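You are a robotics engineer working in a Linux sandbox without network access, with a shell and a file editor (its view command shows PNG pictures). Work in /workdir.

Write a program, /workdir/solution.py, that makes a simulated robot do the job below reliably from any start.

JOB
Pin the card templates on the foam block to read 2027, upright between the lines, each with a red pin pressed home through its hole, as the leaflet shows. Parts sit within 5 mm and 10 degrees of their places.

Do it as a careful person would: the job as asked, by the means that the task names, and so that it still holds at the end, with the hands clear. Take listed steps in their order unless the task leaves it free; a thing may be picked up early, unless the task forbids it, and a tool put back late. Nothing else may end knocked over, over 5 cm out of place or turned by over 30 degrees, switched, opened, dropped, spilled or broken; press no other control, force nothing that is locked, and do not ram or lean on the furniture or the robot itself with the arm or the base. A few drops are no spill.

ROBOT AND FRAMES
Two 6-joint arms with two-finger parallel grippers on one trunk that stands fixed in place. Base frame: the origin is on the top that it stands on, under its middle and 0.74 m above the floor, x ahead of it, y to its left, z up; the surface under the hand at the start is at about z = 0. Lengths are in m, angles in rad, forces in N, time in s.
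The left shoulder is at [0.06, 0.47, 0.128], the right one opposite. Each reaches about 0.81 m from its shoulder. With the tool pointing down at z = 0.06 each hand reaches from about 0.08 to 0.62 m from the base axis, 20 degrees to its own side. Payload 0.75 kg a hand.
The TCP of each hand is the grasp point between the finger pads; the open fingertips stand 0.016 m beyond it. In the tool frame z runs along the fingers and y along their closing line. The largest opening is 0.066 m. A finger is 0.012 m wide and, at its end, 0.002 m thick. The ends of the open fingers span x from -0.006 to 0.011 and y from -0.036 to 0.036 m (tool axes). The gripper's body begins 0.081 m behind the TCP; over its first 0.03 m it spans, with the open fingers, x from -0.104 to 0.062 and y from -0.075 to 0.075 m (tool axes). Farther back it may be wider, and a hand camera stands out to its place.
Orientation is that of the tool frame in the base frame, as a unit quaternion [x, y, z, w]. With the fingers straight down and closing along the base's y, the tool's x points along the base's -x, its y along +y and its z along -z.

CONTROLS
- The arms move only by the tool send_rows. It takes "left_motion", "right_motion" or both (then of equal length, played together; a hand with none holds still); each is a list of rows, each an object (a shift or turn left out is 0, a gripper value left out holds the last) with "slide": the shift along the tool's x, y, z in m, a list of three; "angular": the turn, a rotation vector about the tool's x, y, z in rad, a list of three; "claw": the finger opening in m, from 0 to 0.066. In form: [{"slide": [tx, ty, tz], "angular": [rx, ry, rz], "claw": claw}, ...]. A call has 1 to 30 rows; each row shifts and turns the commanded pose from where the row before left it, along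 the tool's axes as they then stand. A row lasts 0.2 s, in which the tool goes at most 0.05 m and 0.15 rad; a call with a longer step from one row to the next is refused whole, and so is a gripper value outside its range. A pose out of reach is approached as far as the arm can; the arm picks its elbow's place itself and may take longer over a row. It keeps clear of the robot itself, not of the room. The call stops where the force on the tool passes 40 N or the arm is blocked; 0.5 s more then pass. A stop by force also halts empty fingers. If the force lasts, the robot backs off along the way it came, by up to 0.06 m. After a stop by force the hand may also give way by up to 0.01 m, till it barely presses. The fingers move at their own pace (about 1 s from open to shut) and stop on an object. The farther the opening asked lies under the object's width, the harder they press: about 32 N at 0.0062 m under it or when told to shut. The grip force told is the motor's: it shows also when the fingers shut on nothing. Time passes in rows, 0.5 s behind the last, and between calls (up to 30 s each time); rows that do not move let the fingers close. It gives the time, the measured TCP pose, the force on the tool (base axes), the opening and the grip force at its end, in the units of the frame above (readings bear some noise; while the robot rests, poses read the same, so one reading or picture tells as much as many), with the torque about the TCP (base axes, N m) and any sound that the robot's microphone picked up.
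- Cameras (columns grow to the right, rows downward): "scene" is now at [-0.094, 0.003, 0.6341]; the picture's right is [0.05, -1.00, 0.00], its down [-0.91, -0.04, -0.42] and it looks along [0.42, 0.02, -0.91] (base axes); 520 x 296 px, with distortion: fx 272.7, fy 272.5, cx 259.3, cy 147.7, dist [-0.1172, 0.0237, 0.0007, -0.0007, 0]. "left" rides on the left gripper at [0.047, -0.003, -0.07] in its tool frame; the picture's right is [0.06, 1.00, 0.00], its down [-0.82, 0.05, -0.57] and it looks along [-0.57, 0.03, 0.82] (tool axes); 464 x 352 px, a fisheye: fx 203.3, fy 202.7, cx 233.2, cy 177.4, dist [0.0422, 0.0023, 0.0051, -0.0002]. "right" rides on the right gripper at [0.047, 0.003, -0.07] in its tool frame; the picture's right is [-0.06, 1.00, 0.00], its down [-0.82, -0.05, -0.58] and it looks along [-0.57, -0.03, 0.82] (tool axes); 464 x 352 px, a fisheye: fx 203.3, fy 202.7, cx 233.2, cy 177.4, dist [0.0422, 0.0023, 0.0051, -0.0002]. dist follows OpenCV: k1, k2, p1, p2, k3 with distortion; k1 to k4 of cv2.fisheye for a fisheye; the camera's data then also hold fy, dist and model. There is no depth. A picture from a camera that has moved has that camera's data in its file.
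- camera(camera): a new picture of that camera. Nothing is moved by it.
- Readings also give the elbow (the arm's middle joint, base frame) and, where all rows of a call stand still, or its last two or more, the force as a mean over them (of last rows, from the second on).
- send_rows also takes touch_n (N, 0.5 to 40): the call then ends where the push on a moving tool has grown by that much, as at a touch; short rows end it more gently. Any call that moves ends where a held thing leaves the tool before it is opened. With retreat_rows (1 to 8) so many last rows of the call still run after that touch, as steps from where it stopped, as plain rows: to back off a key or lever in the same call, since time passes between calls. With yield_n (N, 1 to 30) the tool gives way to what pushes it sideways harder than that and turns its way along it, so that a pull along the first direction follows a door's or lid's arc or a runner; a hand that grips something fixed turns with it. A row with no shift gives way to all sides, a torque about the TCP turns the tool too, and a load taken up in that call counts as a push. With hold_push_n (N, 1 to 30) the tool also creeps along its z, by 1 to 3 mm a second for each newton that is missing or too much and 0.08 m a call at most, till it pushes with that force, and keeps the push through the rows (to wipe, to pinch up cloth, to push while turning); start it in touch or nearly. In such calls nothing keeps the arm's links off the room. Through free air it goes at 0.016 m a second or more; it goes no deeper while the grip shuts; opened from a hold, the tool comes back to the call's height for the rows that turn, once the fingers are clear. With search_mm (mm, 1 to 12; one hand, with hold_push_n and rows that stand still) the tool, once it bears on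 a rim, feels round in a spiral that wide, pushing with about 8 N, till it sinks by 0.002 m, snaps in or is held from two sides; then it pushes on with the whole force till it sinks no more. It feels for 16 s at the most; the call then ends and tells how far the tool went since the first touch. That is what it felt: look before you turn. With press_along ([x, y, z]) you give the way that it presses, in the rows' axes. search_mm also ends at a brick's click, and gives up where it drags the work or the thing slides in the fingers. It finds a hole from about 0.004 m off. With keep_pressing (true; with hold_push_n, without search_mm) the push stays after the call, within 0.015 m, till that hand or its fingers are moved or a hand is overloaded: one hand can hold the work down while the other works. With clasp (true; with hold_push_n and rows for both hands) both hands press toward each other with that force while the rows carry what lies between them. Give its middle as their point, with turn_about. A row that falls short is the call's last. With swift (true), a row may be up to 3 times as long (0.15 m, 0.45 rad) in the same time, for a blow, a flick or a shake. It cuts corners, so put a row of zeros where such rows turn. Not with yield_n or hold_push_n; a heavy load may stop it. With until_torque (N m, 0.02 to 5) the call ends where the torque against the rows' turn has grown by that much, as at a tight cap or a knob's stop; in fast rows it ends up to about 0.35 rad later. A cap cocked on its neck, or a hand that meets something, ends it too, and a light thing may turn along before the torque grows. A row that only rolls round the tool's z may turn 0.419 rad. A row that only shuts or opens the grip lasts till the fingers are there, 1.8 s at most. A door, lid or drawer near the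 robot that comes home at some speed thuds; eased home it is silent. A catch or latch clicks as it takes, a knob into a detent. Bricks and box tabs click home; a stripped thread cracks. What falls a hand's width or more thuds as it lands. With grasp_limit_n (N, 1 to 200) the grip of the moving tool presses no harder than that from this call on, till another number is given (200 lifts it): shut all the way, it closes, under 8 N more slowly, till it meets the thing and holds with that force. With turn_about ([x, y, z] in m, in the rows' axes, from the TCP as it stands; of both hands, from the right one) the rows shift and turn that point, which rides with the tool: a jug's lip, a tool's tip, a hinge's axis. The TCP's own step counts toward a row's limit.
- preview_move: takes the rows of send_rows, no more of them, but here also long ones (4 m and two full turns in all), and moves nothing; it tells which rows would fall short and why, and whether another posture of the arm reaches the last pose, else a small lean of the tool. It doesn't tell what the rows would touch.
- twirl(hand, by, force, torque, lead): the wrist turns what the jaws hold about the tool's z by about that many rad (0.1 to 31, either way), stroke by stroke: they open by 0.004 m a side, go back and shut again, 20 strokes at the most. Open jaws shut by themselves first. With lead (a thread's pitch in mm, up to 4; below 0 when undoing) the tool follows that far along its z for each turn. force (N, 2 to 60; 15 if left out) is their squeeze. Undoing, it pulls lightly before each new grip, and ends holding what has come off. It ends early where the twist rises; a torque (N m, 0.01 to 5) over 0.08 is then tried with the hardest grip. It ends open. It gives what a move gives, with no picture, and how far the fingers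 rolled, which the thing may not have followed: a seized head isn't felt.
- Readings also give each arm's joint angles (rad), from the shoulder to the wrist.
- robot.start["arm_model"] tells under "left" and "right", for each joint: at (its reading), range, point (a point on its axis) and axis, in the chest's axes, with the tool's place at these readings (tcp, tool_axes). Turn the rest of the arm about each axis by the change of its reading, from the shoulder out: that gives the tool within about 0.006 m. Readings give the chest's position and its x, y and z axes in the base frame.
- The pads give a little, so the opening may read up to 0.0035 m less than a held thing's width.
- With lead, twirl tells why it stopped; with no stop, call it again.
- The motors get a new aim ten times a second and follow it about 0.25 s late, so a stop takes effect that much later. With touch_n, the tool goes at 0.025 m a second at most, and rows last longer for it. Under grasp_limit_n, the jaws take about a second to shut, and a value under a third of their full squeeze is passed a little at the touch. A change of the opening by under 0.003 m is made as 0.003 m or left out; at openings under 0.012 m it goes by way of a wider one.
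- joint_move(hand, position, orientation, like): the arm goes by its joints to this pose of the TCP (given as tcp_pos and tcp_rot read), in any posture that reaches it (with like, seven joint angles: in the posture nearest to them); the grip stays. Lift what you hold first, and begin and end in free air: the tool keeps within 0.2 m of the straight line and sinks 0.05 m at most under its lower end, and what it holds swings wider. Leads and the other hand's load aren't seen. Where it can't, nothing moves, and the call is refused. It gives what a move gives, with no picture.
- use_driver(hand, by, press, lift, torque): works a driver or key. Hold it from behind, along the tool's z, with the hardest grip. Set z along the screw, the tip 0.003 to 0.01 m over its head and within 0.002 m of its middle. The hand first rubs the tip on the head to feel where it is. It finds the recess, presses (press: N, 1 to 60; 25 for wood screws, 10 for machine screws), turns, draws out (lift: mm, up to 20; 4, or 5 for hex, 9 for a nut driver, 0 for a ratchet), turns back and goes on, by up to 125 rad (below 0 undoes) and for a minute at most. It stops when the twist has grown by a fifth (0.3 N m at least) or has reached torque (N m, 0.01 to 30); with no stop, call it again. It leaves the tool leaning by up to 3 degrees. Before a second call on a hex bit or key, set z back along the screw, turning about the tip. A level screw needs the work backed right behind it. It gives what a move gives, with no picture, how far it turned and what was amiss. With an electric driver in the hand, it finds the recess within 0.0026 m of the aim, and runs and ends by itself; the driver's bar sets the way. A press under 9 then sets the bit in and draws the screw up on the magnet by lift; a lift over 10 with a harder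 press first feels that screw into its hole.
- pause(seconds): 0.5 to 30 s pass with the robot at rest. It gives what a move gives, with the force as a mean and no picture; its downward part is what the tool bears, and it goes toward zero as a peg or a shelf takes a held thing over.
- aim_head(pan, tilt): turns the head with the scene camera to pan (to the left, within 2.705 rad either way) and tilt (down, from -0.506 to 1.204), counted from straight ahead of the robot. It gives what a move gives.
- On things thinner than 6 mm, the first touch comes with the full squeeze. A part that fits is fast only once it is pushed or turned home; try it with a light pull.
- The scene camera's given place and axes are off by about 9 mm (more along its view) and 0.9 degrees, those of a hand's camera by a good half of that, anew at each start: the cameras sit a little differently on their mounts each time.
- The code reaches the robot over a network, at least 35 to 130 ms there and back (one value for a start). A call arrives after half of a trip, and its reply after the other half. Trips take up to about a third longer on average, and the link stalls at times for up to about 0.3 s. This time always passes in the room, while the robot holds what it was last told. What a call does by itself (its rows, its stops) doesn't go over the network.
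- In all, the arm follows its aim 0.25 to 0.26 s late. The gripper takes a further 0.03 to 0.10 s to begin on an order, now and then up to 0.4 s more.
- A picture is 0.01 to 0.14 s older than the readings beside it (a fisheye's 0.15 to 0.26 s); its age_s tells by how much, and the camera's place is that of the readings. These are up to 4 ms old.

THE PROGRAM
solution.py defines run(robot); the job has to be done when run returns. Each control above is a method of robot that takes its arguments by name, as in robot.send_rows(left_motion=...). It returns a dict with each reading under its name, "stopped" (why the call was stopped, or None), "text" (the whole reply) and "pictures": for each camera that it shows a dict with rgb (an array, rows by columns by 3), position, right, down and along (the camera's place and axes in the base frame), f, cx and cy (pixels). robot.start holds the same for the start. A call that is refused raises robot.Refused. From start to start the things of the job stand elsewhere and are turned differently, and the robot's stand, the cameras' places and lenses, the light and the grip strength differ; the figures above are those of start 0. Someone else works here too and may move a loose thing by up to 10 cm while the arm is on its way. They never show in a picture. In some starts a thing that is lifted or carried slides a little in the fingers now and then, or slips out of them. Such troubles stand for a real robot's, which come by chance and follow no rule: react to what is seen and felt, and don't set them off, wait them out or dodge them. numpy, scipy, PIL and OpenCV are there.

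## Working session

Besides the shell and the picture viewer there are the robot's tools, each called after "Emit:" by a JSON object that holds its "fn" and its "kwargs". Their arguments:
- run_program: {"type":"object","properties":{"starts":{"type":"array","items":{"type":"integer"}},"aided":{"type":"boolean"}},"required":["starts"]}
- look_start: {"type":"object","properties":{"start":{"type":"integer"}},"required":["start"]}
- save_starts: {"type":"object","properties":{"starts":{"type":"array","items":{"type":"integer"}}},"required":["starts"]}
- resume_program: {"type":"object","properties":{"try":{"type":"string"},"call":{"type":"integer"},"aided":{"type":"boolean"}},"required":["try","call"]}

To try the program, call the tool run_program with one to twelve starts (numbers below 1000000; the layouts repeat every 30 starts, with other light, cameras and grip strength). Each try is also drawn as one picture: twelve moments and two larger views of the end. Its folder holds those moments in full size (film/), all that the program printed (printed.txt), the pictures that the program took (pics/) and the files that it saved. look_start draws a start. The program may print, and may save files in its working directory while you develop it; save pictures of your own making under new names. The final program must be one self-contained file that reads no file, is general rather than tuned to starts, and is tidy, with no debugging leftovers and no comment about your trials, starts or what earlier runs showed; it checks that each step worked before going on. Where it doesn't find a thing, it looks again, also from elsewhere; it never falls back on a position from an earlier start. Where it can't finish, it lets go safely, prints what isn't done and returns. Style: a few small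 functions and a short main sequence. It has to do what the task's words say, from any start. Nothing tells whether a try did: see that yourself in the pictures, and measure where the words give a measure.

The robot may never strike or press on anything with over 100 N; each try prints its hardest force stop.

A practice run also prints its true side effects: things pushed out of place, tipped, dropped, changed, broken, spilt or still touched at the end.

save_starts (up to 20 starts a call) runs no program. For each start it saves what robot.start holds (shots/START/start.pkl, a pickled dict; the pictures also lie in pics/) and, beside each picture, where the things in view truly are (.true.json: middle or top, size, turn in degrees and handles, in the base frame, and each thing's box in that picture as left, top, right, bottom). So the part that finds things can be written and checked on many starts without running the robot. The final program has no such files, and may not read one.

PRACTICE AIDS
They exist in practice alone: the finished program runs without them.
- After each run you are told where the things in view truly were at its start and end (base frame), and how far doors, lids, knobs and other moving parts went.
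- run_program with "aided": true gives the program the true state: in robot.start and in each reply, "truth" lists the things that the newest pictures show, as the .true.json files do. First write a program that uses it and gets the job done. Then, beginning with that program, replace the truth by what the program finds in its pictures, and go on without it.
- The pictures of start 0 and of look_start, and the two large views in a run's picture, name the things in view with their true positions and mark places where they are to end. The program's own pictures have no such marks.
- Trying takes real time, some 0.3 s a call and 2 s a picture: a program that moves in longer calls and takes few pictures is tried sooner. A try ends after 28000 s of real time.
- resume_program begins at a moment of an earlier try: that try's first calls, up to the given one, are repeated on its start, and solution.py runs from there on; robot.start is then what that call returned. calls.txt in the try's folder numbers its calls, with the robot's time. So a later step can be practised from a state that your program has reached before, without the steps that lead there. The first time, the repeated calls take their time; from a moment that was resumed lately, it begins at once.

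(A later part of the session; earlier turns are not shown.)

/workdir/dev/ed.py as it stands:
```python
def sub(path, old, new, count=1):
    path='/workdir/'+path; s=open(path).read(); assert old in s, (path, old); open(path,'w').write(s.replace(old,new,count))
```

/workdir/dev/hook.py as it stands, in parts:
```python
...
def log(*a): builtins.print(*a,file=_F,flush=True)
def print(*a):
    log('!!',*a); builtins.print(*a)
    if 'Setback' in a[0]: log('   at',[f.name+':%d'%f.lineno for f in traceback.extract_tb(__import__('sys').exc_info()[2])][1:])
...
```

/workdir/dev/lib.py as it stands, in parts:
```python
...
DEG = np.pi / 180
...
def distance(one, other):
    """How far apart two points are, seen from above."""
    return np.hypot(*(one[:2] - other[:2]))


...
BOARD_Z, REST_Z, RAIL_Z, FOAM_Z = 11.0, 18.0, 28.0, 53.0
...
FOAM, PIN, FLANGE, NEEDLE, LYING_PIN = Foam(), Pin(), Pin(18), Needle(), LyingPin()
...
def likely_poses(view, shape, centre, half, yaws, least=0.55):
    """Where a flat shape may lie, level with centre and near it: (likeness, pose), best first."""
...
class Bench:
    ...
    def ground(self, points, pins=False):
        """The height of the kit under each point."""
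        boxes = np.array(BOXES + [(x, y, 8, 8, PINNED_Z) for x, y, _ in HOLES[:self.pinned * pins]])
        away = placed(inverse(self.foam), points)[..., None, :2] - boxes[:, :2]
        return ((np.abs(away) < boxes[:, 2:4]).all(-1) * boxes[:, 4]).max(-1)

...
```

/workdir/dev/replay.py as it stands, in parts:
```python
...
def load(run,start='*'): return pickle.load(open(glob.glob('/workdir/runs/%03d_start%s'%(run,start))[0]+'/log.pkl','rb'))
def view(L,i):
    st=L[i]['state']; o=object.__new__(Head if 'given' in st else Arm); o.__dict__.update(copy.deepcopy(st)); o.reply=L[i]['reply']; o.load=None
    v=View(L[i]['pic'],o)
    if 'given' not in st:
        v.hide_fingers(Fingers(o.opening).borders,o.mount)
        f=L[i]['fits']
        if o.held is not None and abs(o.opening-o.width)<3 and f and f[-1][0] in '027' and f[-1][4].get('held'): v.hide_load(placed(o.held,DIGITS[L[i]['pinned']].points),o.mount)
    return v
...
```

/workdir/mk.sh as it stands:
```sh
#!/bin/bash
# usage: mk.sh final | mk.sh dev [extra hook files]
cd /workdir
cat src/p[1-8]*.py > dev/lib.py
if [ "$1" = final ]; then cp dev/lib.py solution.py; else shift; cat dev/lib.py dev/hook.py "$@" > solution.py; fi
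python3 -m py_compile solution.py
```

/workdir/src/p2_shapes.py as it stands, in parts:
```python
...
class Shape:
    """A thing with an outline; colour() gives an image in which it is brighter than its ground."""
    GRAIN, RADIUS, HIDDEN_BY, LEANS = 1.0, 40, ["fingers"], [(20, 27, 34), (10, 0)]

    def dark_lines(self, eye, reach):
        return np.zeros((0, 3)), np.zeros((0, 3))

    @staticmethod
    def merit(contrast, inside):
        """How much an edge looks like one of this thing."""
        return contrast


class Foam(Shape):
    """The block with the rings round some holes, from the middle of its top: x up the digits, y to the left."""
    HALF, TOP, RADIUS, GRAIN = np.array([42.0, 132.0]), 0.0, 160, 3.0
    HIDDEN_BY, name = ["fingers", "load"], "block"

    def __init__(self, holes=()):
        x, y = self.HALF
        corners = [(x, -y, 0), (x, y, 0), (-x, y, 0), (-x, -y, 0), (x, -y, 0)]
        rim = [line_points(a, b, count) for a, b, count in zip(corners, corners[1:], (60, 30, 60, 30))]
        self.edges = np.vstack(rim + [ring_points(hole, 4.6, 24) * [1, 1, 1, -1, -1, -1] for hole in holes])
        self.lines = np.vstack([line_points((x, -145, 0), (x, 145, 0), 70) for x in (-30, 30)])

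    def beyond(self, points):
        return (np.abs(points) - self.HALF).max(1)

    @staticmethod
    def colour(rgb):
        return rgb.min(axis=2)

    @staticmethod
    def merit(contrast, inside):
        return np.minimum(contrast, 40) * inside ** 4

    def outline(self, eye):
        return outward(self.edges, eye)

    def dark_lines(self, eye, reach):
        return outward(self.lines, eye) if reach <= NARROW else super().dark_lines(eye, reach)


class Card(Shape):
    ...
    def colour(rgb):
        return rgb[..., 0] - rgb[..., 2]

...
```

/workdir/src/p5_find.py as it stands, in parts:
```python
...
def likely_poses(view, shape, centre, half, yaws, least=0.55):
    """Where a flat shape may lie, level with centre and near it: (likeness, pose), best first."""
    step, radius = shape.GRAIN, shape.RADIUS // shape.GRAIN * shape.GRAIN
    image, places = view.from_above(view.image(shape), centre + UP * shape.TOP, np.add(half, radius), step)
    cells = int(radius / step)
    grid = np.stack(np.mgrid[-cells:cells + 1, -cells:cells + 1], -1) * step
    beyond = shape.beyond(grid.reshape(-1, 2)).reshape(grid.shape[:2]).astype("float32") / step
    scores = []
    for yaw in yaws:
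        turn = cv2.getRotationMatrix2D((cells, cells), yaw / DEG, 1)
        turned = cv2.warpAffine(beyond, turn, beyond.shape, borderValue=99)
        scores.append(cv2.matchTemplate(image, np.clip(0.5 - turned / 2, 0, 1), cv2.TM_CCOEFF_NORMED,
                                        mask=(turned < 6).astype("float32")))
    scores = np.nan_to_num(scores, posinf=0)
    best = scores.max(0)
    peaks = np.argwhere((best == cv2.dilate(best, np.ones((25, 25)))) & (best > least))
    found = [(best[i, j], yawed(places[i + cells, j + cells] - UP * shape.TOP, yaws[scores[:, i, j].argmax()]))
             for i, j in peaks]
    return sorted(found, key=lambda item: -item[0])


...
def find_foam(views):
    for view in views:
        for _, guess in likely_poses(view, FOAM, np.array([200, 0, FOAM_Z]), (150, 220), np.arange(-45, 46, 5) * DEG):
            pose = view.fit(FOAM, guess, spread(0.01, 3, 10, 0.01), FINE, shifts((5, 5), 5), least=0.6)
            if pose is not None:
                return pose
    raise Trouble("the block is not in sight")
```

```bash
cd /workdir; tail -60 runs/044_start2/log.txt | cut -c1-200 | head -40; echo; grep -v "^    v" runs/044_start8/log.txt | grep -A60 "SLOT 2" | cut -c1-230 | head -150
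```

```text
    v186 r Foam m=0.94 (227.6 -113.7 53.0 | -0.0 -0.0 -0.6) cam [ 0.1  0.3 -0. ] [ 0.4 -0.2 -0.8]
 DROP pin (5.7 -99.5 22.1 | -0.0 0.0 -35.4)
!! Setback with 3 digits pinned: test drop.
   at ['work:1382', 'g:1463', 'pin_card:1353', 'g:1463', 'insert_pin:1337', 'steer_pin:1289', 'move:649', 'drive:646', 'send:1520']
    v187 h Foam m=0.39 NONE (95.0 -148.0 53.0 | 0.0 0.0 0.0) cam [0. 0. 0.] [0. 0. 0.]
    v188 h Foam m=0.35 NONE (101.0 -142.0 53.0 | 0.0 0.0 0.0) cam [0. 0. 0.] [0. 0. 0.]
!! Setback with 3 digits pinned: the block is not in sight.
   at ['work:1380', 'orient:931', 'find_foam:749']
    v190 h Foam m=0.38 NONE (95.0 -145.0 53.0 | 0.0 0.0 0.0) cam [0. 0. 0.] [0. 0. 0.]
    v191 h Foam m=0.33 NONE (101.0 -142.0 53.0 | 0.0 0.0 0.0) cam [0. 0. 0.] [0. 0. 0.]
!! Setback with 3 digits pinned: the block is not in sight.
   at ['work:1380', 'orient:931', 'find_foam:749']
    v193 h Foam m=0.36 NONE (95.0 -148.0 53.0 | 0.0 0.0 0.0) cam [0. 0. 0.] [0. 0. 0.]
    v194 h Foam m=0.33 NONE (101.0 -145.0 53.0 | 0.0 0.0 0.0) cam [0. 0. 0.] [0. 0. 0.]
!! Setback with 3 digits pinned: the block is not in sight.
   at ['work:1380', 'orient:931', 'find_foam:749']
    v196 h Foam m=0.35 NONE (95.0 -145.0 53.0 | 0.0 0.0 0.0) cam [0. 0. 0.] [0. 0. 0.]
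    v197 h Foam m=0.36 NONE (101.0 -142.0 53.0 | 0.0 0.0 0.0) cam [0. 0. 0.] [0. 0. 0.]
    v198 h Foam m=0.34 NONE (92.0 -148.0 53.0 | 0.0 0.0 0.0) cam [0. 0. 0.] [0. 0. 0.]
!! Setback with 3 digits pinned: the block is not in sight.
   at ['work:1380', 'orient:931', 'find_foam:749']
    v199 h Foam m=0.39 NONE (95.0 -148.0 53.0 | 0.0 0.0 0.0) cam [0. 0. 0.] [0. 0. 0.]
    v200 h Foam m=0.34 NONE (101.0 -145.0 53.0 | 0.0 0.0 0.0) cam [0. 0. 0.] [0. 0. 0.]
    v201 h Foam m=0.38 NONE (92.0 -148.0 53.0 | 0.0 0.0 0.0) cam [0. 0. 0.] [0. 0. 0.]
!! Setback with 3 digits pinned: the block is not in sight.
   at ['work:1380', 'orient:931', 'find_foam:749']
    v202 h Foam m=0.34 NONE (95.0 -145.0 53.0 | 0.0 0.0 0.0) cam [0. 0. 0.] [0. 0. 0.]
    v203 h Foam m=0.36 NONE (101.0 -142.0 53.0 | 0.0 0.0 0.0) cam [0. 0. 0.] [0. 0. 0.]
!! Setback with 3 digits pinned: the block is not in sight.
   at ['work:1380', 'orient:931', 'find_foam:749']
    v205 h Foam m=0.36 NONE (95.0 -145.0 53.0 | 0.0 0.0 0.0) cam [0. 0. 0.] [0. 0. 0.]
    v206 h Foam m=0.34 NONE (101.0 -142.0 53.0 | 0.0 0.0 0.0) cam [0. 0. 0.] [0. 0. 0.]
!! Setback with 3 digits pinned: the block is not in sight.
   at ['work:1380', 'orient:931', 'find_foam:749']
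    v208 h Foam m=0.39 NONE (95.0 -148.0 53.0 | 0.0 0.0 0.0) cam [0. 0. 0.] [0. 0. 0.]
    v209 h Foam m=0.35 NONE (101.0 -145.0 53.0 | 0.0 0.0 0.0) cam [0. 0. 0.] [0. 0. 0.]
!! Setback with 3 digits pinned: the block is not in sight.
   at ['work:1380', 'orient:931', 'find_foam:749']
    v211 h Foam m=0.34 NONE (95.0 -145.0 53.0 | 0.0 0.0 0.0) cam [0. 0. 0.] [0. 0. 0.]
    v212 h Foam m=0.35 NONE (101.0 -145.0 53.0 | 0.0 0.0 0.0) cam [0. 0. 0.] [0. 0. 0.]

SLOT 2 call 280 t 424
  found card 2 (11.4 257.4 -35.0 | -0.0 0.0 -0.0)
  pick left 2 w 44 h0 l20 call 288
  miss [ 1.1  0.5 -0.4] F [-0.7 -0.6  2.6]
  grip 42.9 8.7
  set_down left 2 (114.7 177.0 -35.0 | 0.0 0.0 -90.0) call 302
 DROP 2 (24.5 245.3 48.2 | 5.2 -5.5 26.8)
!! Setback with 2 digits pinned: test drop.
   at ['work:1382', 'g:1463', 'g:1463', 'lay_card:1142', 'g:1463', 'set_down:879', 'travel:668', 'drive:646', 'send:1520']
SLOT 2 call 316 t 483
  found card 2 (21.2 244.4 -36.7 | 12.7 -2.6 21.3)
     true two [131  45  54] -89 0; nought [131 -19  54] -91 0; two [153 197  19] -68 13; seven [245 208  19] -90 0; block [131 -50  32] -90 0
  pick left 2 w 14 h111 l7 call 322
  miss [0.7 0.9 1.1] F [-1.7 -0.1 10.3]
!! Setback with 2 digits pinned: the left hand has no proper hold.
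   at ['work:1382', 'g:1463', 'g:1463', 'lay_card:1139', 'lift:999', 'take:994', 'g:1463', 'pick:960', 'g:1463', 'grip:693', 'check_grip:698']
SLOT 2 call 346 t 542
  found card 2 (30.2 250.5 -41.9 | 0.0 0.0 20.8)
     true two [131  45  54] -89 0; nought [131 -19  54] -91 0; two [160 200  19] -69 0; seven [245 208  19] -90 0; block [131 -50  32] -90 0
  pick left 2 w 14 h111 l19 call 352
  miss [-0.4 -0.7  2.2] F [-2.5  1.1 11.3]
  grip 15.0 9.2
  inhand shift (-0.1 -0.4 2.0 | -0.9 1.3 0.3) 15.0
  set_down left 2 (114.7 177.0 -35.0 | 0.0 0.0 -90.0) call 366
  found card 2 (113.6 177.6 -35.1 | 0.0 -0.0 -96.1)
     true two [131  45  54] -89 0; nought [131 -19  54] -91 0; two [248 128  19] 173 0; seven [245 208  19] -90 0; block [131 -50  32] -90 0
  pick right 2 w 44 h-95 l19 call 382
  miss [ 0.1 -0.9 -1.1] F [2.6 8.8 0.1]
!! Setback with 2 digits pinned: the right hand has no proper hold.
   at ['work:1382', 'g:1463', 'g:1463', 'lay_card:1139', 'lift:999', 'take:994', 'g:1463', 'pick:960', 'g:1463', 'grip:693', 'check_grip:698']
SLOT 2 call 407 t 662
  found card 2 (114.0 184.4 -35.1 | -0.0 -0.0 -118.2)
     true two [131  45  54] -89 0; nought [131 -19  54] -91 0; two [246 135  19] 151 0; seven [245 208  19] -90 0; block [131 -50  32] -90 0
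  pick right 2 w 44 h-117 l19 call 413
  miss [-0.1 -0.6 -4.4] F [3.2 8.  1.2]
  grip 42.9 7.8
  inhand shift (-2.9 1.1 -0.8 | -0.0 0.8 -5.6) 42.6
  place right h5 l19 call 429
 RESULT card 2 [0.1 0.3] yaw 0.3 True
  found Pin (26.1 -188.3 -39.4 | 0.0 0.0 -0.3)
     true pin [ 153 -236   29] -90 0; pin [153 -18  56] -104 0; pin [125  45  56] -100 0; pin [ 176 -305   17] 141 90; block [131 -50  32] -90 0
  pick right Pin w 11.5 h-25 l29 call 450
  miss [-0.9 -0.2  0.4] F [ 1.5 -0.1  1.7]
  grip 11.2 31.0
 DROP pin (30.4 -150.4 29.3 | 0.8 -0.8 -27.7)
!! Setback with 2 digits pinned: test drop.
   at ['work:1382', 'g:1463', 'pin_card:1353', 'g:1463', 'insert_pin:1334', 'send_in:858', 'travel:668', 'drive:646', 'send:1520']
SLOT 2 call 476 t 772
  found card 2 (0.1 -30.7 -0.1 | -0.0 0.0 0.6)
     true two [131  46  54] -89 0; nought [131 -19  54] -91 0; two [131 -81  54] -90 0; seven [245 208  19] -90 0; block [131 -50  32] -90 0
 RESULT card 2 [0.1 0.7] yaw 0.6 True
  found LyingPin (50.4 -249.9 -41.9 | -0.0 -0.0 -130.0)
     true pin [ 152 -208   17] 110 90; pin [153 -18  56] -104 0; pin [125  45  56] -100 0; pin [ 176 -305   17] 141 90; block [131 -50  32] -90 0
  pick right LyingPin w 11.5 h-129 l34 call 488
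  miss [ 0.7 -0.7 -0.4] F [ 3.1 -0.2  2.4]
  grip 11.2 31.2
  two-view (0.4 0.3 -0.7 | -0.1 -1.7 -0.0) tip [-0.2  1.4  7.7] tilt 1.8 [3]
  two-view (-0.0 0.8 0.7 | 0.7 -1.0 -0.0) tip [0.1 1.5 6.2] tilt 2.9 [3]
  two-view (0.5 0.2 0.0 | 1.1 -0.4 -0.1) tip [0.9 0.3 3.8] tilt 3.5 [3]
  push h-35 l53 [ 0.9  0.1 -0.5] 3:[ 0.6  0.1 -2.4]4 6:-6.4/4 8:-8.5/9 10:-9.4/10 11:-13.8/7* 12:-16.3/10 0:[  0.4  -1.3 -15.4]6 True
 RESULT pin 2 [  0.3   0.7 -12.5] m 0.88
SLOT 3 call 530 t 855
  found card 7 (112.6 254.6 -35.0 | -0.0 0.0 0.3)
  pick left 7 w 46 h0 l20 call 538
  miss [-1.4  0.3  0.6] F [ 0.2 -1.8  2.2]
  grip 45.4 7.7
  inhand shift (1.6 0.4 1.2 | 1.1 0.4 -0.4) 45.4
  set_down left 7 (115.2 185.8 -35.0 | 0.0 0.0 -90.0) call 552
 DROP 7 (120.4 232.3 43.9 | 12.8 -10.7 46.6)
!! Setback with 3 digits pinned: test drop.
   at ['work:1382', 'g:1463', 'g:1463', 'lay_card:1142', 'g:1463', 'set_down:879', 'travel:668', 'drive:646', 'send:1520']
SLOT 3 call 566 t 915
  found card 7 (118.4 233.3 -40.3 | 11.1 -8.1 42.1)
     true two [130  45  54] -89 0; nought [130 -19  54] -91 0; two [130 -81  54] -89 0; seven [249 187  16] -46 15; block [130 -51  32] -90 0
  pick left 7 w 14 h132 l11 call 572
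  miss [-0.7 -0.8  2.1] F [-2.7  0.2 11.5]
  grip 13.4 7.8
  inhand shift (-0.8 -0.1 0.5 | 2.7 0.1 0.5) 13.4
  set_down left 7 (115.2 185.8 -35.0 | 0.0 0.0 -90.0) call 586
  found card 7 (118.6 188.5 -35.0 | -0.0 -0.0 -91.0)
     true two [130  45  54] -89 0; nought [130 -19  54] -91 0; two [130 -81  54] -89 0; seven [249 141  19] 179 0; block [130 -51  32] -90 0
  pick right 7 w 46 h-90 l20 call 602
  miss [ 1.2 -0.   1.5] F [-2.5 -6.8  6.3]
  grip 45.4 8.3
  inhand shift (0.9 1.8 0.8 | 1.3 0.0 -2.7) 45.4
  place right h2 l20 call 620
 RESULT card 3 [1.8 1. ] yaw 0.1 False
  pick right 7 w 14 h-26 l19 call 634
  miss [0.  1.  3.1] F [0.4 0.8 2.6]
  grip 13.4 8.7
  place right h-26 l18 call 648
 RESULT card 3 [ 0.5 -0.3] yaw -0.7 True
  found LyingPin (28.2 -153.4 -42.6 | -0.0 -0.0 -161.9)
     true pin [ 152 -208   17] 110 90; pin [152 -19  56] -104 0; pin [124  44  56] -100 0; pin [124 -82  56] -84 0; block [130 -51  32] -90 0
!! Setback with 3 digits pinned: no hand can get to the pin.
   at ['work:1382', 'g:1463', 'pin_card:1347', 'take_pin:1255', 'take_lying_pin:1246', 'lift:999', 'take:993', 'choose:844']
SLOT 3 call 675 t 1088
  found card 7 (0.4 -94.9 -0.5 | -0.0 0.0 -0.7)
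     true two [130  44  54] -89 0; nought [130 -19  54] -91 0; two [130 -82  54] -89 0; seven [ 131 -145   54] -91 0; block [130 -51  32] -90 0
 RESULT card 3 [ 0.4 -0.4] yaw -0.7 True
  found LyingPin (28.7 -153.2 -42.4 | -0.0 -0.0 -160.3)
     true pin [ 152 -208   17] 110 90; pin [152 -19  56] -104 0; pin [124  44  56] -100 0; pin [124 -82  56] -84 0; block [130 -51  32] -90 0
!! Setback with 3 digits pinned: no hand can get to the pin.
   at ['work:1382', 'g:1463', 'pin_card:1347', 'take_pin:1255', 'take_lying_pin:1246', 'lift:999', 'take:993', 'choose:844']
SLOT 3 call 696 t 1126
  found card 7 (0.4 -94.8 -0.5 | -0.0 0.0 -0.8)
     true two [130  44  54] -89 0; nought [130 -19  54] -91 0; two [130 -82  54] -89 0; seven [ 131 -145   54] -91 0; block [130 -51  32] -90 0
 RESULT card 3 [ 0.3 -0.3] yaw -0.8 True
```

```bash
cd /workdir; cat dev/replay.py; cat dev/mont.py; python3 - <<'EOF'
import pickle,cv2,numpy as np
L=pickle.load(open('runs/044_start2/log.pkl','rb'))
ims=[cv2.resize(L[i]['pic']['rgb'][...,::-1],None,fx=1.4,fy=1.4) for i in (187,188,189,0)]
cv2.imwrite('v/a.png',np.vstack([np.hstack(ims[:2]),np.hstack(ims[2:])]))
EOF
tail -12 runs/044_start8/log.txt | cut -c1-150
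```

```text
import sys,pickle,glob,copy; sys.path.insert(0,'/workdir/dev')
from lib import *
from mont import mont
np.set_printoptions(precision=2,suppress=True,linewidth=200)
def load(run,start='*'): return pickle.load(open(glob.glob('/workdir/runs/%03d_start%s'%(run,start))[0]+'/log.pkl','rb'))
def view(L,i):
    st=L[i]['state']; o=object.__new__(Head if 'given' in st else Arm); o.__dict__.update(copy.deepcopy(st)); o.reply=L[i]['reply']; o.load=None
    v=View(L[i]['pic'],o)
    if 'given' not in st:
        v.hide_fingers(Fingers(o.opening).borders,o.mount)
        f=L[i]['fits']
        if o.held is not None and abs(o.opening-o.width)<3 and f and f[-1][0] in '027' and f[-1][4].get('held'): v.hide_load(placed(o.held,DIGITS[L[i]['pinned']].points),o.mount)
    return v
def bench_of(L,i):
    b=object.__new__(Bench); b.foam=L[i].get('foam'); b.pinned=L[i].get('pinned',0); b.setbacks=0; return b
def show(p):
    if p is None: return 'None'
    return '(%.1f %.1f %.1f | %.1f %.1f %.1f)'%(*p[:3,3],*Rotation.from_matrix(p[:3,:3]).as_euler('xyz',degrees=True))
def crop(v,items,half=36,s=6,centre=None):
    cam=v.camera; px=[v.trace(sh,p,cam,1.5)[3] for sh,p in items]
    c=np.round(px[0].mean(0) if centre is None else centre).astype(int)-half
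    im=cv2.warpAffine(v.lens['rgb'][...,::-1].copy(),np.array([[s,0,-c[0]*s],[0,s,-c[1]*s]],float),(2*half*s,)*2,flags=cv2.INTER_CUBIC)
    for q,col in zip(px,[(0,255,0),(255,255,0),(255,0,255)]):
        for u in np.round((q-c)*s).astype(int): cv2.circle(im,tuple(u.tolist()),1 if s>3 else 0,col,-1)
    return im
import sys,cv2,numpy as np
def mont(files,out,cols=3,s=1.0,crop=None):
    ims=[]
    for f in files:
        im=cv2.imread(f) if isinstance(f,str) else f
        if crop: im=im[crop[1]:crop[3],crop[0]:crop[2]]
        im=cv2.resize(im,None,fx=s,fy=s,interpolation=cv2.INTER_CUBIC)
        if isinstance(f,str): cv2.putText(im,f.split('/')[-1][:-4],(3,14),0,0.5,(0,255,255),1)
        ims.append(im)
    H=max(i.shape[0] for i in ims);W=max(i.shape[1] for i in ims)
    rows=(len(ims)+cols-1)//cols
    o=np.zeros((rows*H,cols*W,3),np.uint8)
    for k,i in enumerate(ims): o[k//cols*H:k//cols*H+i.shape[0],k%cols*W:k%cols*W+i.shape[1]]=i
    cv2.imwrite(out,o)
if __name__=='__main__':
    a=sys.argv
    crop=None
    if a[4].startswith('c'): crop=[int(x) for x in a[4][1:].split(',')]; del a[4]
    mont(a[4:],a[1],int(a[2]),float(a[3]),crop)
    v294 r 7 m=1.00 (126.4 -151.3 52.4 | -0.0 0.0 -0.5) cam [-0.1 -0.3  0. ] [-0.4  0.3  0.8]
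  found card 7 (0.4 -94.8 -0.6 | -0.0 0.0 -0.8)
     true two [130  44  54] -89 0; nought [130 -19  54] -91 0; two [130 -82  54] -89 0; seven [ 131 -145   54] -91 0; block [130 -51  32] -90 0
 RESULT card 3 [ 0.3 -0.3] yaw -0.8 True
    v295 h Foam m=0.98 (125.6 -56.5 53.0 | 0.0 -0.0 0.3) cam [-0.2  0.6  0.1] [2.  1.  4.2]
    v296 r LyingPin m=0.80 (154.5 -208.4 10.3 | 0.0 -0.0 20.8) cam [ 0.4 -0.3 -0.1] [1.1 0.7 2.6]
  found LyingPin (28.1 -152.0 -42.7 | -0.0 -0.0 -159.5)
     true pin [ 152 -208   17] 110 90; pin [152 -19  56] -104 0; pin [124  44  56] -100 0; pin [124 -82  56] -84 0; block [130 -51  32] -90 0
!! Setback with 3 digits pinned: no hand can get to the pin.
   at ['work:1382', 'g:1463', 'pin_card:1347', 'take_pin:1255', 'take_lying_pin:1246', 'lift:999', 'take:993', 'choose:844']
!! Not done: the digits 7 are not pinned.
END cpu 197 views 297 t 1577
```

View /workdir/v/a.png

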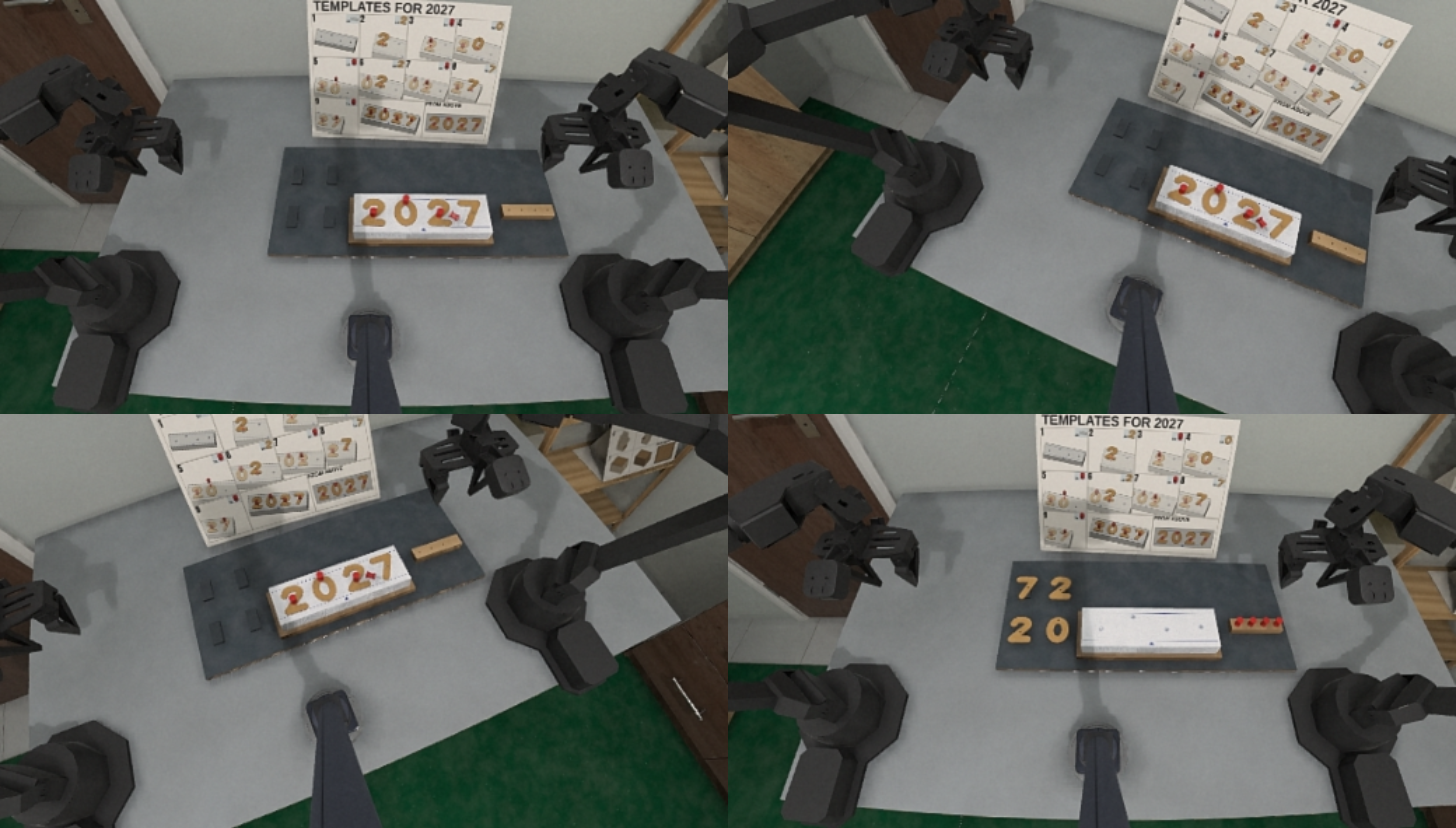

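```bash
cd /workdir; cat > dev/ff.py <<'EOF'
from replay import *
import glob
res=[]
for d in sorted(glob.glob('/workdir/runs/04[34]_start*')):
    L=pickle.load(open(d+'/log.pkl','rb'))
    idx=[i for i,e in enumerate(L) if 'given' in e['state'] and e['foam'] is not None]
    for i in idx[-1:]:
        v=view(L,i); out=[]
        for mode in (0,1):
            if mode: 
                im=v.image; v.image=lambda s,im=im: cv2.morphologyEx(im(s),cv2.MORPH_CLOSE,np.ones((11,11)))
            c=likely_poses(v,FOAM,np.array([200,0,FOAM_Z]),(150,220),np.arange(-45,46,5)*DEG,0.3)
            out.append([(round(float(s),2),int(distance(p[:3,3],L[i]['foam'][:3,3]))) for s,p in c[:3]])
        print(d[-12:],L[i]['pinned'],*out)
EOF
cd dev; python3 ff.py
```

```text
043_start135 3 [(0.65, 1), (0.54, 215), (0.53, 208)] [(0.96, 1), (0.53, 215), (0.51, 208)]
043_start136 3 [(0.52, 0), (0.46, 262), (0.34, 253)] [(0.89, 3), (0.42, 267), (0.31, 259)]
043_start137 3 [(0.67, 6), (0.37, 237), (0.33, 204)] [(0.93, 6)]
043_start138 3 [(0.56, 3), (0.4, 317), (0.38, 260)] [(0.91, 3), (0.43, 315), (0.39, 239)]
043_start139 3 [(0.66, 1), (0.44, 255), (0.39, 252)] [(0.95, 1), (0.44, 252), (0.35, 252)]
043_start140 3 [(0.69, 3), (0.47, 246), (0.38, 216)] [(0.95, 3), (0.44, 248), (0.4, 222)]
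043_start141 3 [(0.58, 5), (0.58, 236), (0.54, 236)] [(0.88, 5), (0.56, 234), (0.51, 233)]
043_start142 3 [(0.65, 12), (0.44, 236), (0.43, 234)] [(0.91, 12), (0.44, 236), (0.41, 234)]
043_start143 3 [(0.73, 1), (0.48, 236), (0.47, 327)] [(0.96, 1), (0.49, 339), (0.42, 245)]
043_start144 3 [(0.59, 4), (0.42, 311), (0.41, 253)] [(0.93, 4), (0.41, 305), (0.39, 234)]
043_start145 3 [(0.57, 161), (0.53, 253), (0.53, 210)] [(0.84, 5), (0.56, 161), (0.52, 253)]
043_start146 3 [(0.69, 9), (0.57, 174), (0.54, 143)] [(0.93, 9), (0.53, 174), (0.53, 144)]
s/044_start1 3 [(0.69, 2), (0.42, 252), (0.4, 242)] [(0.96, 2), (0.42, 244), (0.36, 242)]
/044_start15 3 [(0.63, 1), (0.54, 213), (0.51, 241)] [(0.94, 1), (0.55, 231), (0.5, 241)]
s/044_start2 3 [(0.55, 139), (0.53, 177), (0.48, 5)] [(0.85, 6), (0.53, 148), (0.47, 311)]
/044_start25 3 [(0.58, 2), (0.53, 158), (0.49, 203)] [(0.89, 2), (0.52, 162), (0.45, 253)]
/044_start26 3 [(0.63, 8), (0.54, 145), (0.52, 173)] [(0.87, 8), (0.5, 177), (0.48, 324)]
s/044_start6 3 [(0.57, 191), (0.55, 1), (0.5, 273)] [(0.88, 1), (0.56, 193), (0.5, 275)]
s/044_start8 3 [(0.68, 2), (0.46, 225), (0.37, 215)] [(0.95, 2), (0.39, 230)]
s/044_start9 3 [(0.65, 1), (0.34, 222), (0.31, 293)] [(0.95, 1), (0.35, 212), (0.32, 238)]
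```

```bash
cd /workdir; python3 - <<'EOF'
import glob,re
for d in sorted(glob.glob('runs/0*_start*')):
    n=int(d[5:8])
    if n<15 or n in(40,41,42,44): continue
    try: T=[l for l in open(d+'/log.txt') if not l.startswith('    v')]
    except Exception: continue
    last=None; ev=[]
    for l in T:
        m=re.match(r'\s+pick (\w+) (\S+).*call (\d+)',l)
        if m: last=m.groups()
        m=re.match(r'\s+#(\d+) stopped in row (\d+).*left the tool',l)
        if m and last: ev.append('%s/%s+%d'%(last[0][0],last[1],int(m[1])-int(last[2])))
    if ev: print(d[5:],ev)
EOF
ls -d runs/0[2-4]*_start* | wc -l
```

```text
024_start11 ['l/7+17']
026_start24 ['l/2+16']
026_start28 ['l/2+11']
027_start31 ['r/7+16']
031_start114 ['r/7+21']
037_start1058 ['r/7+18']
038_start128 ['l/2+15', 'l/2+12', 'r/2+14']
039_start128 ['l/2+17']
043_start139 ['l/2+20']
043_start141 ['l/2+13']
136
```

```bash
cd /workdir; for s in 1 6 9 15 25 26; do echo == $s; grep -v "^    v" runs/044_start$s/log.txt | awk '/DROP/{p=1} /RESULT (pin|card)/{if(p&&/True|RESULT pin/&&k!="pin"||/RESULT pin/){p=0}} p{ if(/DROP/){k=$2}; if(/DROP|found|pick|set_down|Setback.*(hand|not|no )|TURN/) print}' | cut -c1-100 | sed 's/call [0-9]*//' | tr -s ' ' | tr '\n' ';' | sed 's/ DROP/\nDROP/g'; echo; done
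```

```text
== 1

DROP 2 (112.5 182.6 -2.3 | -0.2 0.5 -0.4); found card 2 (113.4 182.1 -35.0 | 0.0 -0.0 -0.7); pick left 2 w 44 h0 l20 ;
DROP 0 (15.2 101.9 54.1 | -1.8 -0.6 -0.9); found card 0 (17.3 122.2 0.5 | -5.8 -0.2 0.6); pick left 0 w 44.8 h0 l20 ;
DROP pin (23.1 -240.9 -16.5 | 0.4 0.3 -25.0); found card 0 (-0.1 31.1 -0.4 | -0.0 -0.0 1.4); found Pin (24.0 -244.2 -39.4 | 0.0 -0.0 -0.2); pick right Pin w 11.5 h-25 l29 ;
DROP 2 (9.2 259.7 -3.5 | -1.0 -0.3 -1.2); found card 2 (10.1 257.3 -35.0 | -0.0 -0.0 -1.0); pick left 2 w 44 h0 l20 ;
DROP pin (23.2 -213.7 -21.9 | 0.3 0.4 -24.5); found card 2 (1.3 -30.8 -0.1 | 0.0 0.0 0.6); found Pin (23.4 -214.1 -39.4 | 0.0 -0.0 -0.0); pick right Pin w 11.5 h-25 l29 ;
DROP 7 (110.1 255.7 -14.5 | -0.4 0.0 -0.8); found card 7 (111.0 255.4 -35.0 | -0.0 0.0 -1.8); pick left 7 w 46 h178 l19 ; set_down left 7 (115.2 185.8 -35.0 | 0.0 0.0 -90.0) ; found card 7 (115.3 185.6 -35.0 | -0.0 0.0 -90.1); pick right 7 w 46 h-90 l27 ;
== 6

DROP 2 (6.1 95.9 37.6 | 0.4 -0.2 0.3); found card 2 (6.9 96.1 -0.4 | 0.0 0.0 -0.6); pick left 2 w 14 h-45 l20 ;
DROP pin (28.6 -271.4 -3.4 | 0.3 -0.2 -25.2); found card 2 (-0.7 95.9 -0.2 | 0.0 0.0 -0.0); found Pin (28.2 -272.4 -39.5 | 0.0 0.0 -0.2); pick right Pin w 11.5 h-25 l29 ;
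DROP 0 (9.7 185.9 24.9 | -0.4 -0.2 -0.6); found card 0 (10.6 180.3 -35.0 | 0.0 0.0 0.7); pick left 0 w 44.8 h0 l20 ;
DROP 2 (11.1 259.9 3.3 | 0.0 -0.0 0.1); found card 2 (10.4 256.9 -35.0 | -0.0 0.0 -1.5); pick left 2 w 44 h-1 l20 ;
DROP 7 (134.9 143.4 61.2 | -1.0 -3.9 1.1); found card 7 (133.1 162.5 -42.1 | -4.2 16.4 -0.3); pick left 7 w 14 h155 l12 ; set_down left 7 (115.2 185.8 -35.0 | 0.0 0.0 -90.0) ; found card 7 (114.4 187.7 -35.0 | -0.0 0.0 -91.1); pick left 7 w 46 h-90 l19 ; pick left 7 w 14 h89 l20 ;
== 9

DROP 2 (48.5 119.9 47.9 | -0.8 -1.3 -0.3); found card 2 (10.8 257.4 -35.0 | -0.0 -0.0 -0.2); pick left 2 w 44 h0 l20 ;
DROP 0 (10.4 182.1 24.4 | -0.5 0.1 -0.2); found card 0 (10.6 182.1 -35.0 | 0.0 -0.0 0.7); pick left 0 w 44.8 h0 l19 ;
DROP pin (48.0 -22.9 36.9 | -0.4 -1.6 -32.7); found card 0 (0.3 30.8 -0.4 | 0.0 0.0 2.0); found Pin (24.2 -218.2 -39.5 | 0.0 0.0 -0.0); pick right Pin w 11.5 h-25 l29 ;
DROP 2 (71.0 113.5 55.1 | -3.2 11.6 -1.8); found card 2 (70.9 129.0 -34.0 | 0.2 16.1 -3.0); pick left 2 w 44 h-2 l36 ;
DROP pin (25.9 -185.3 9.2 | 0.1 -0.2 -25.5); found card 2 (0.1 -31.3 -0.2 | 0.0 0.0 0.6); found LyingPin (12.9 -201.6 -24.9 | -0.0 0.0 58.4); pick right LyingPin w 12 h58 l20 ; set_down right pin (100.0 -60.0 -42.0 | 0.0 0.0 90.0) ; found LyingPin (96.4 -59.5 -42.0 | -0.0 -0.0 88.0); pick right LyingPin w 11.5 h88 l35 ;
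DROP 7 (113.6 254.9 11.2 | 1.2 0.3 -1.7); found card 7 (114.9 255.5 -35.0 | -0.0 0.0 -0.9); pick left 7 w 46 h0 l20 ;
DROP pin (102.0 -40.5 -13.6 | -87.5 -89.9 177.0); found card 7 (-0.6 -94.4 -0.6 | 0.0 0.0 1.9); found LyingPin (97.4 -58.6 -41.9 | -0.0 -0.0 93.7); pick right LyingPin w 11.5 h93 l35 ;
== 15

DROP 2 (95.7 162.4 51.3 | -3.0 -2.1 -0.1); found card 2 (113.9 180.1 -35.1 | 0.0 0.0 -1.2); pick left 2 w 44 h-1 l20 ;
DROP 0 (7.9 181.9 -16.1 | -0.1 0.4 -0.5); found card 0 (7.5 182.0 -35.0 | 0.0 0.0 -0.1); pick left 0 w 58 h89 l19 ;
DROP 2 (11.5 258.8 10.9 | 0.2 0.0 -0.2); found card 2 (9.0 257.7 -35.0 | -0.0 0.0 -0.9); pick left 2 w 44 h-1 l20 ;
DROP 7 (113.1 259.5 11.3 | -1.6 0.2 1.6); found card 7 (112.8 259.5 -35.0 | -0.0 0.0 0.6); pick left 7 w 14 h90 l20 ;
== 25

DROP 2 (113.8 179.7 10.0 | -0.5 0.7 -1.1); found card 2 (114.5 179.8 -35.0 | 0.0 0.0 -1.6); pick left 2 w 44 h-1 l20 ;
DROP 0 (19.3 143.2 53.8 | -3.1 -2.5 -0.9); found card 0 (19.4 159.1 -32.5 | -9.8 0.6 -0.4); pick left 0 w 58 h89 l29 ;
DROP pin (23.5 -243.1 -15.4 | 0.3 0.1 -24.8); found card 0 (0.2 31.8 -0.4 | 0.0 0.0 -1.9); found Pin (24.9 -243.0 -39.4 | 0.0 0.0 -0.2); pick right Pin w 11.5 h-25 l29 ;
DROP 2 (24.6 239.5 53.1 | -2.9 -4.6 -0.8); found card 2 (17.1 253.2 -35.0 | 0.0 0.0 -3.0); pick left 2 w 44 h-2 l20 ;
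DROP pin (23.4 -213.0 10.2 | 0.6 0.1 -24.8); found card 2 (0.2 -31.4 -0.3 | 0.0 0.0 1.0); found Pin (24.1 -187.3 -39.4 | 0.0 0.0 -0.1); pick right Pin w 11.5 h-25 l29 ;
DROP 7 (113.9 255.2 10.8 | -2.4 1.7 -1.1); found card 7 (116.4 256.4 -35.0 | 0.0 0.0 -1.0); pick left 7 w 14 h89 l19 ;
DROP pin (-41.5 -235.8 42.7 | -59.2 -59.3 -37.5); found card 7 (-1.6 -95.4 -0.5 | 0.0 0.0 1.0); found LyingPin (-53.1 -187.6 -41.9 | 0.0 0.0 120.2); pick right LyingPin w 11.5 h120 l34 ;
== 26

DROP 2 (32.9 107.0 52.5 | -0.9 -1.3 -0.3); found card 2 (12.3 255.8 -34.9 | -0.0 0.0 -0.2); pick left 2 w 44 h0 l20 ;
DROP 0 (9.0 180.7 54.4 | -3.3 -4.2 -0.6); found card 0 (11.3 180.1 -35.0 | 0.0 0.0 -0.2); pick left 0 w 58 h90 l19 ;
DROP overturned 2 (102.9 116.8 -25.2 | -0.2 -0.4 164.4); found card overturned 2 (102.1 116.1 -41.9 | -0.0 -0.0 164.6); TURN OVER; pick left overturned 2 w 14 h75 l33 ; found card overturned 2 (135.0 -40.6 -42.0 | 0.0 0.0 53.6); TURN OVER; pick left overturned 2 w 14 h144 l34 ; found card 2 (152.1 -22.6 -42.0 | -0.0 0.0 44.9); pick left 2 w 14 h135 l20 ;
DROP pin (3.8 -32.5 28.4 | -0.2 -0.4 -35.4); found card 2 (0.3 -31.1 -0.5 | 0.0 0.0 -0.3); found LyingPin (-0.0 -13.1 -0.3 | -0.0 0.0 -109.0); pick left LyingPin w 12 h-108 l20 ; set_down left pin (100.0 -60.0 -42.0 | 0.0 0.0 90.0) ; found Pin (22.0 -188.1 -39.5 | 0.0 0.0 -0.8); pick right Pin w 11.5 h-25 l29 ;
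DROP 7 (128.3 211.5 51.3 | -0.3 -4.3 -0.3); found card 7 (124.2 233.1 -40.2 | 11.7 1.6 0.2); pick left 7 w 14 h90 l8 ; pick left 7 w 14 h92 l19 ;
DROP pin (55.4 -56.2 44.1 | -73.9 -64.9 -144.9); found card 7 (-0.6 -94.3 -0.8 | 0.0 0.0 0.1); found LyingPin (158.3 -23.8 -42.0 | -0.0 -0.0 1.0); pick left LyingPin w 12 h1 l0 ; set_down left pin (100.0 -60.0 -42.0 | 0.0 0.0 90.0) ; found LyingPin (99.0 -65.9 -42.0 | 0.0 -0.0 89.3); pick right LyingPin w 11.5 h90 l35 ;
```

```bash
cd /workdir; python3 - <<'EOF'
import sys; sys.path.insert(0,'dev')
from ed import sub
sub('src/p2_shapes.py','''    """A thing with an outline; colour() gives an image in which it is brighter than its ground."""
    GRAIN, RADIUS, HIDDEN_BY, LEANS = 1.0, 40, ["fingers"], [(20, 27, 34), (10, 0)]
''','''    """A thing with an outline; colour() gives an image in which it is brighter than its ground.

    It is sought in cells of GRAIN mm; dark things narrower than CLUTTER cells may lie on it.
    """
    GRAIN, CLUTTER, RADIUS, HIDDEN_BY, LEANS = 1.0, 1, 40, ["fingers"], [(20, 27, 34), (10, 0)]
''')
sub('src/p2_shapes.py','''    HALF, TOP, RADIUS, GRAIN = np.array([42.0, 132.0]), 0.0, 160, 3.0
''','''    HALF, TOP, RADIUS, GRAIN, CLUTTER = np.array([42.0, 132.0]), 0.0, 160, 3.0, 7
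''')
sub('src/p5_find.py','''    cells = int(radius / step)
''','''    image, cells = grey_closing(image, shape.CLUTTER), int(radius / step)
''')
EOF
./mk.sh dev; cat > dev/ff.py <<'EOF'
from replay import *
import glob
res=[]
for d in sorted(glob.glob('/workdir/runs/03[1-9]_start*')+glob.glob('/workdir/runs/04[34]_start*')):
    try: L=pickle.load(open(d+'/log.pkl','rb'))
    except Exception: continue
    idx=[i for i,e in enumerate(L) if 'given' in e['state']]
    foam=[e['foam'] for e in L if e.get('foam') is not None]
    if not foam: continue
    out=[]
    for i in idx[:1]+idx[-1:]:
        v=view(L,i)
        c=likely_poses(v,FOAM,np.array([200,0,FOAM_Z]),(150,220),np.arange(-45,46,5)*DEG,0.3)
        try: p=find_foam([v]); e=distance(p[:3,3],foam[-1][:3,3]); m=v.match
        except Trouble: e=999; m=0
        res.append((c[0][0],e,m,i>0))
        if e>10 or m<0.75 or c[0][0]<0.75: print(d[-14:],i,L[i]['pinned'],[(round(float(s),2),int(distance(p[:3,3],foam[-1][:3,3]))) for s,p in c[:3]],round(e),round(m,2))
r=np.array(res)
for k in (0,1): q=r[r[:,3]==k]; print(len(q),np.percentile(q[:,:3],[0,5,50,100],axis=0))
EOF
cd dev; time python3 ff.py
```

```text
/037_start1072 101 3 [(0.74, 4), (0.48, 197), (0.46, 195)] 2 0.98
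s/038_start130 108 3 [(0.71, 12), (0.54, 131), (0.52, 169)] 3 0.97
57 [[0.81 0.   0.97]
 [0.89 0.   0.98]
 [0.94 0.   0.99]
 [0.98 6.77 1.  ]]
57 [[0.71 0.03 0.94]
 [0.78 0.14 0.96]
 [0.89 1.71 0.98]
 [0.95 7.52 1.  ]]
real	0m48.497s
user	0m43.974s
sys	0m1.925s
```

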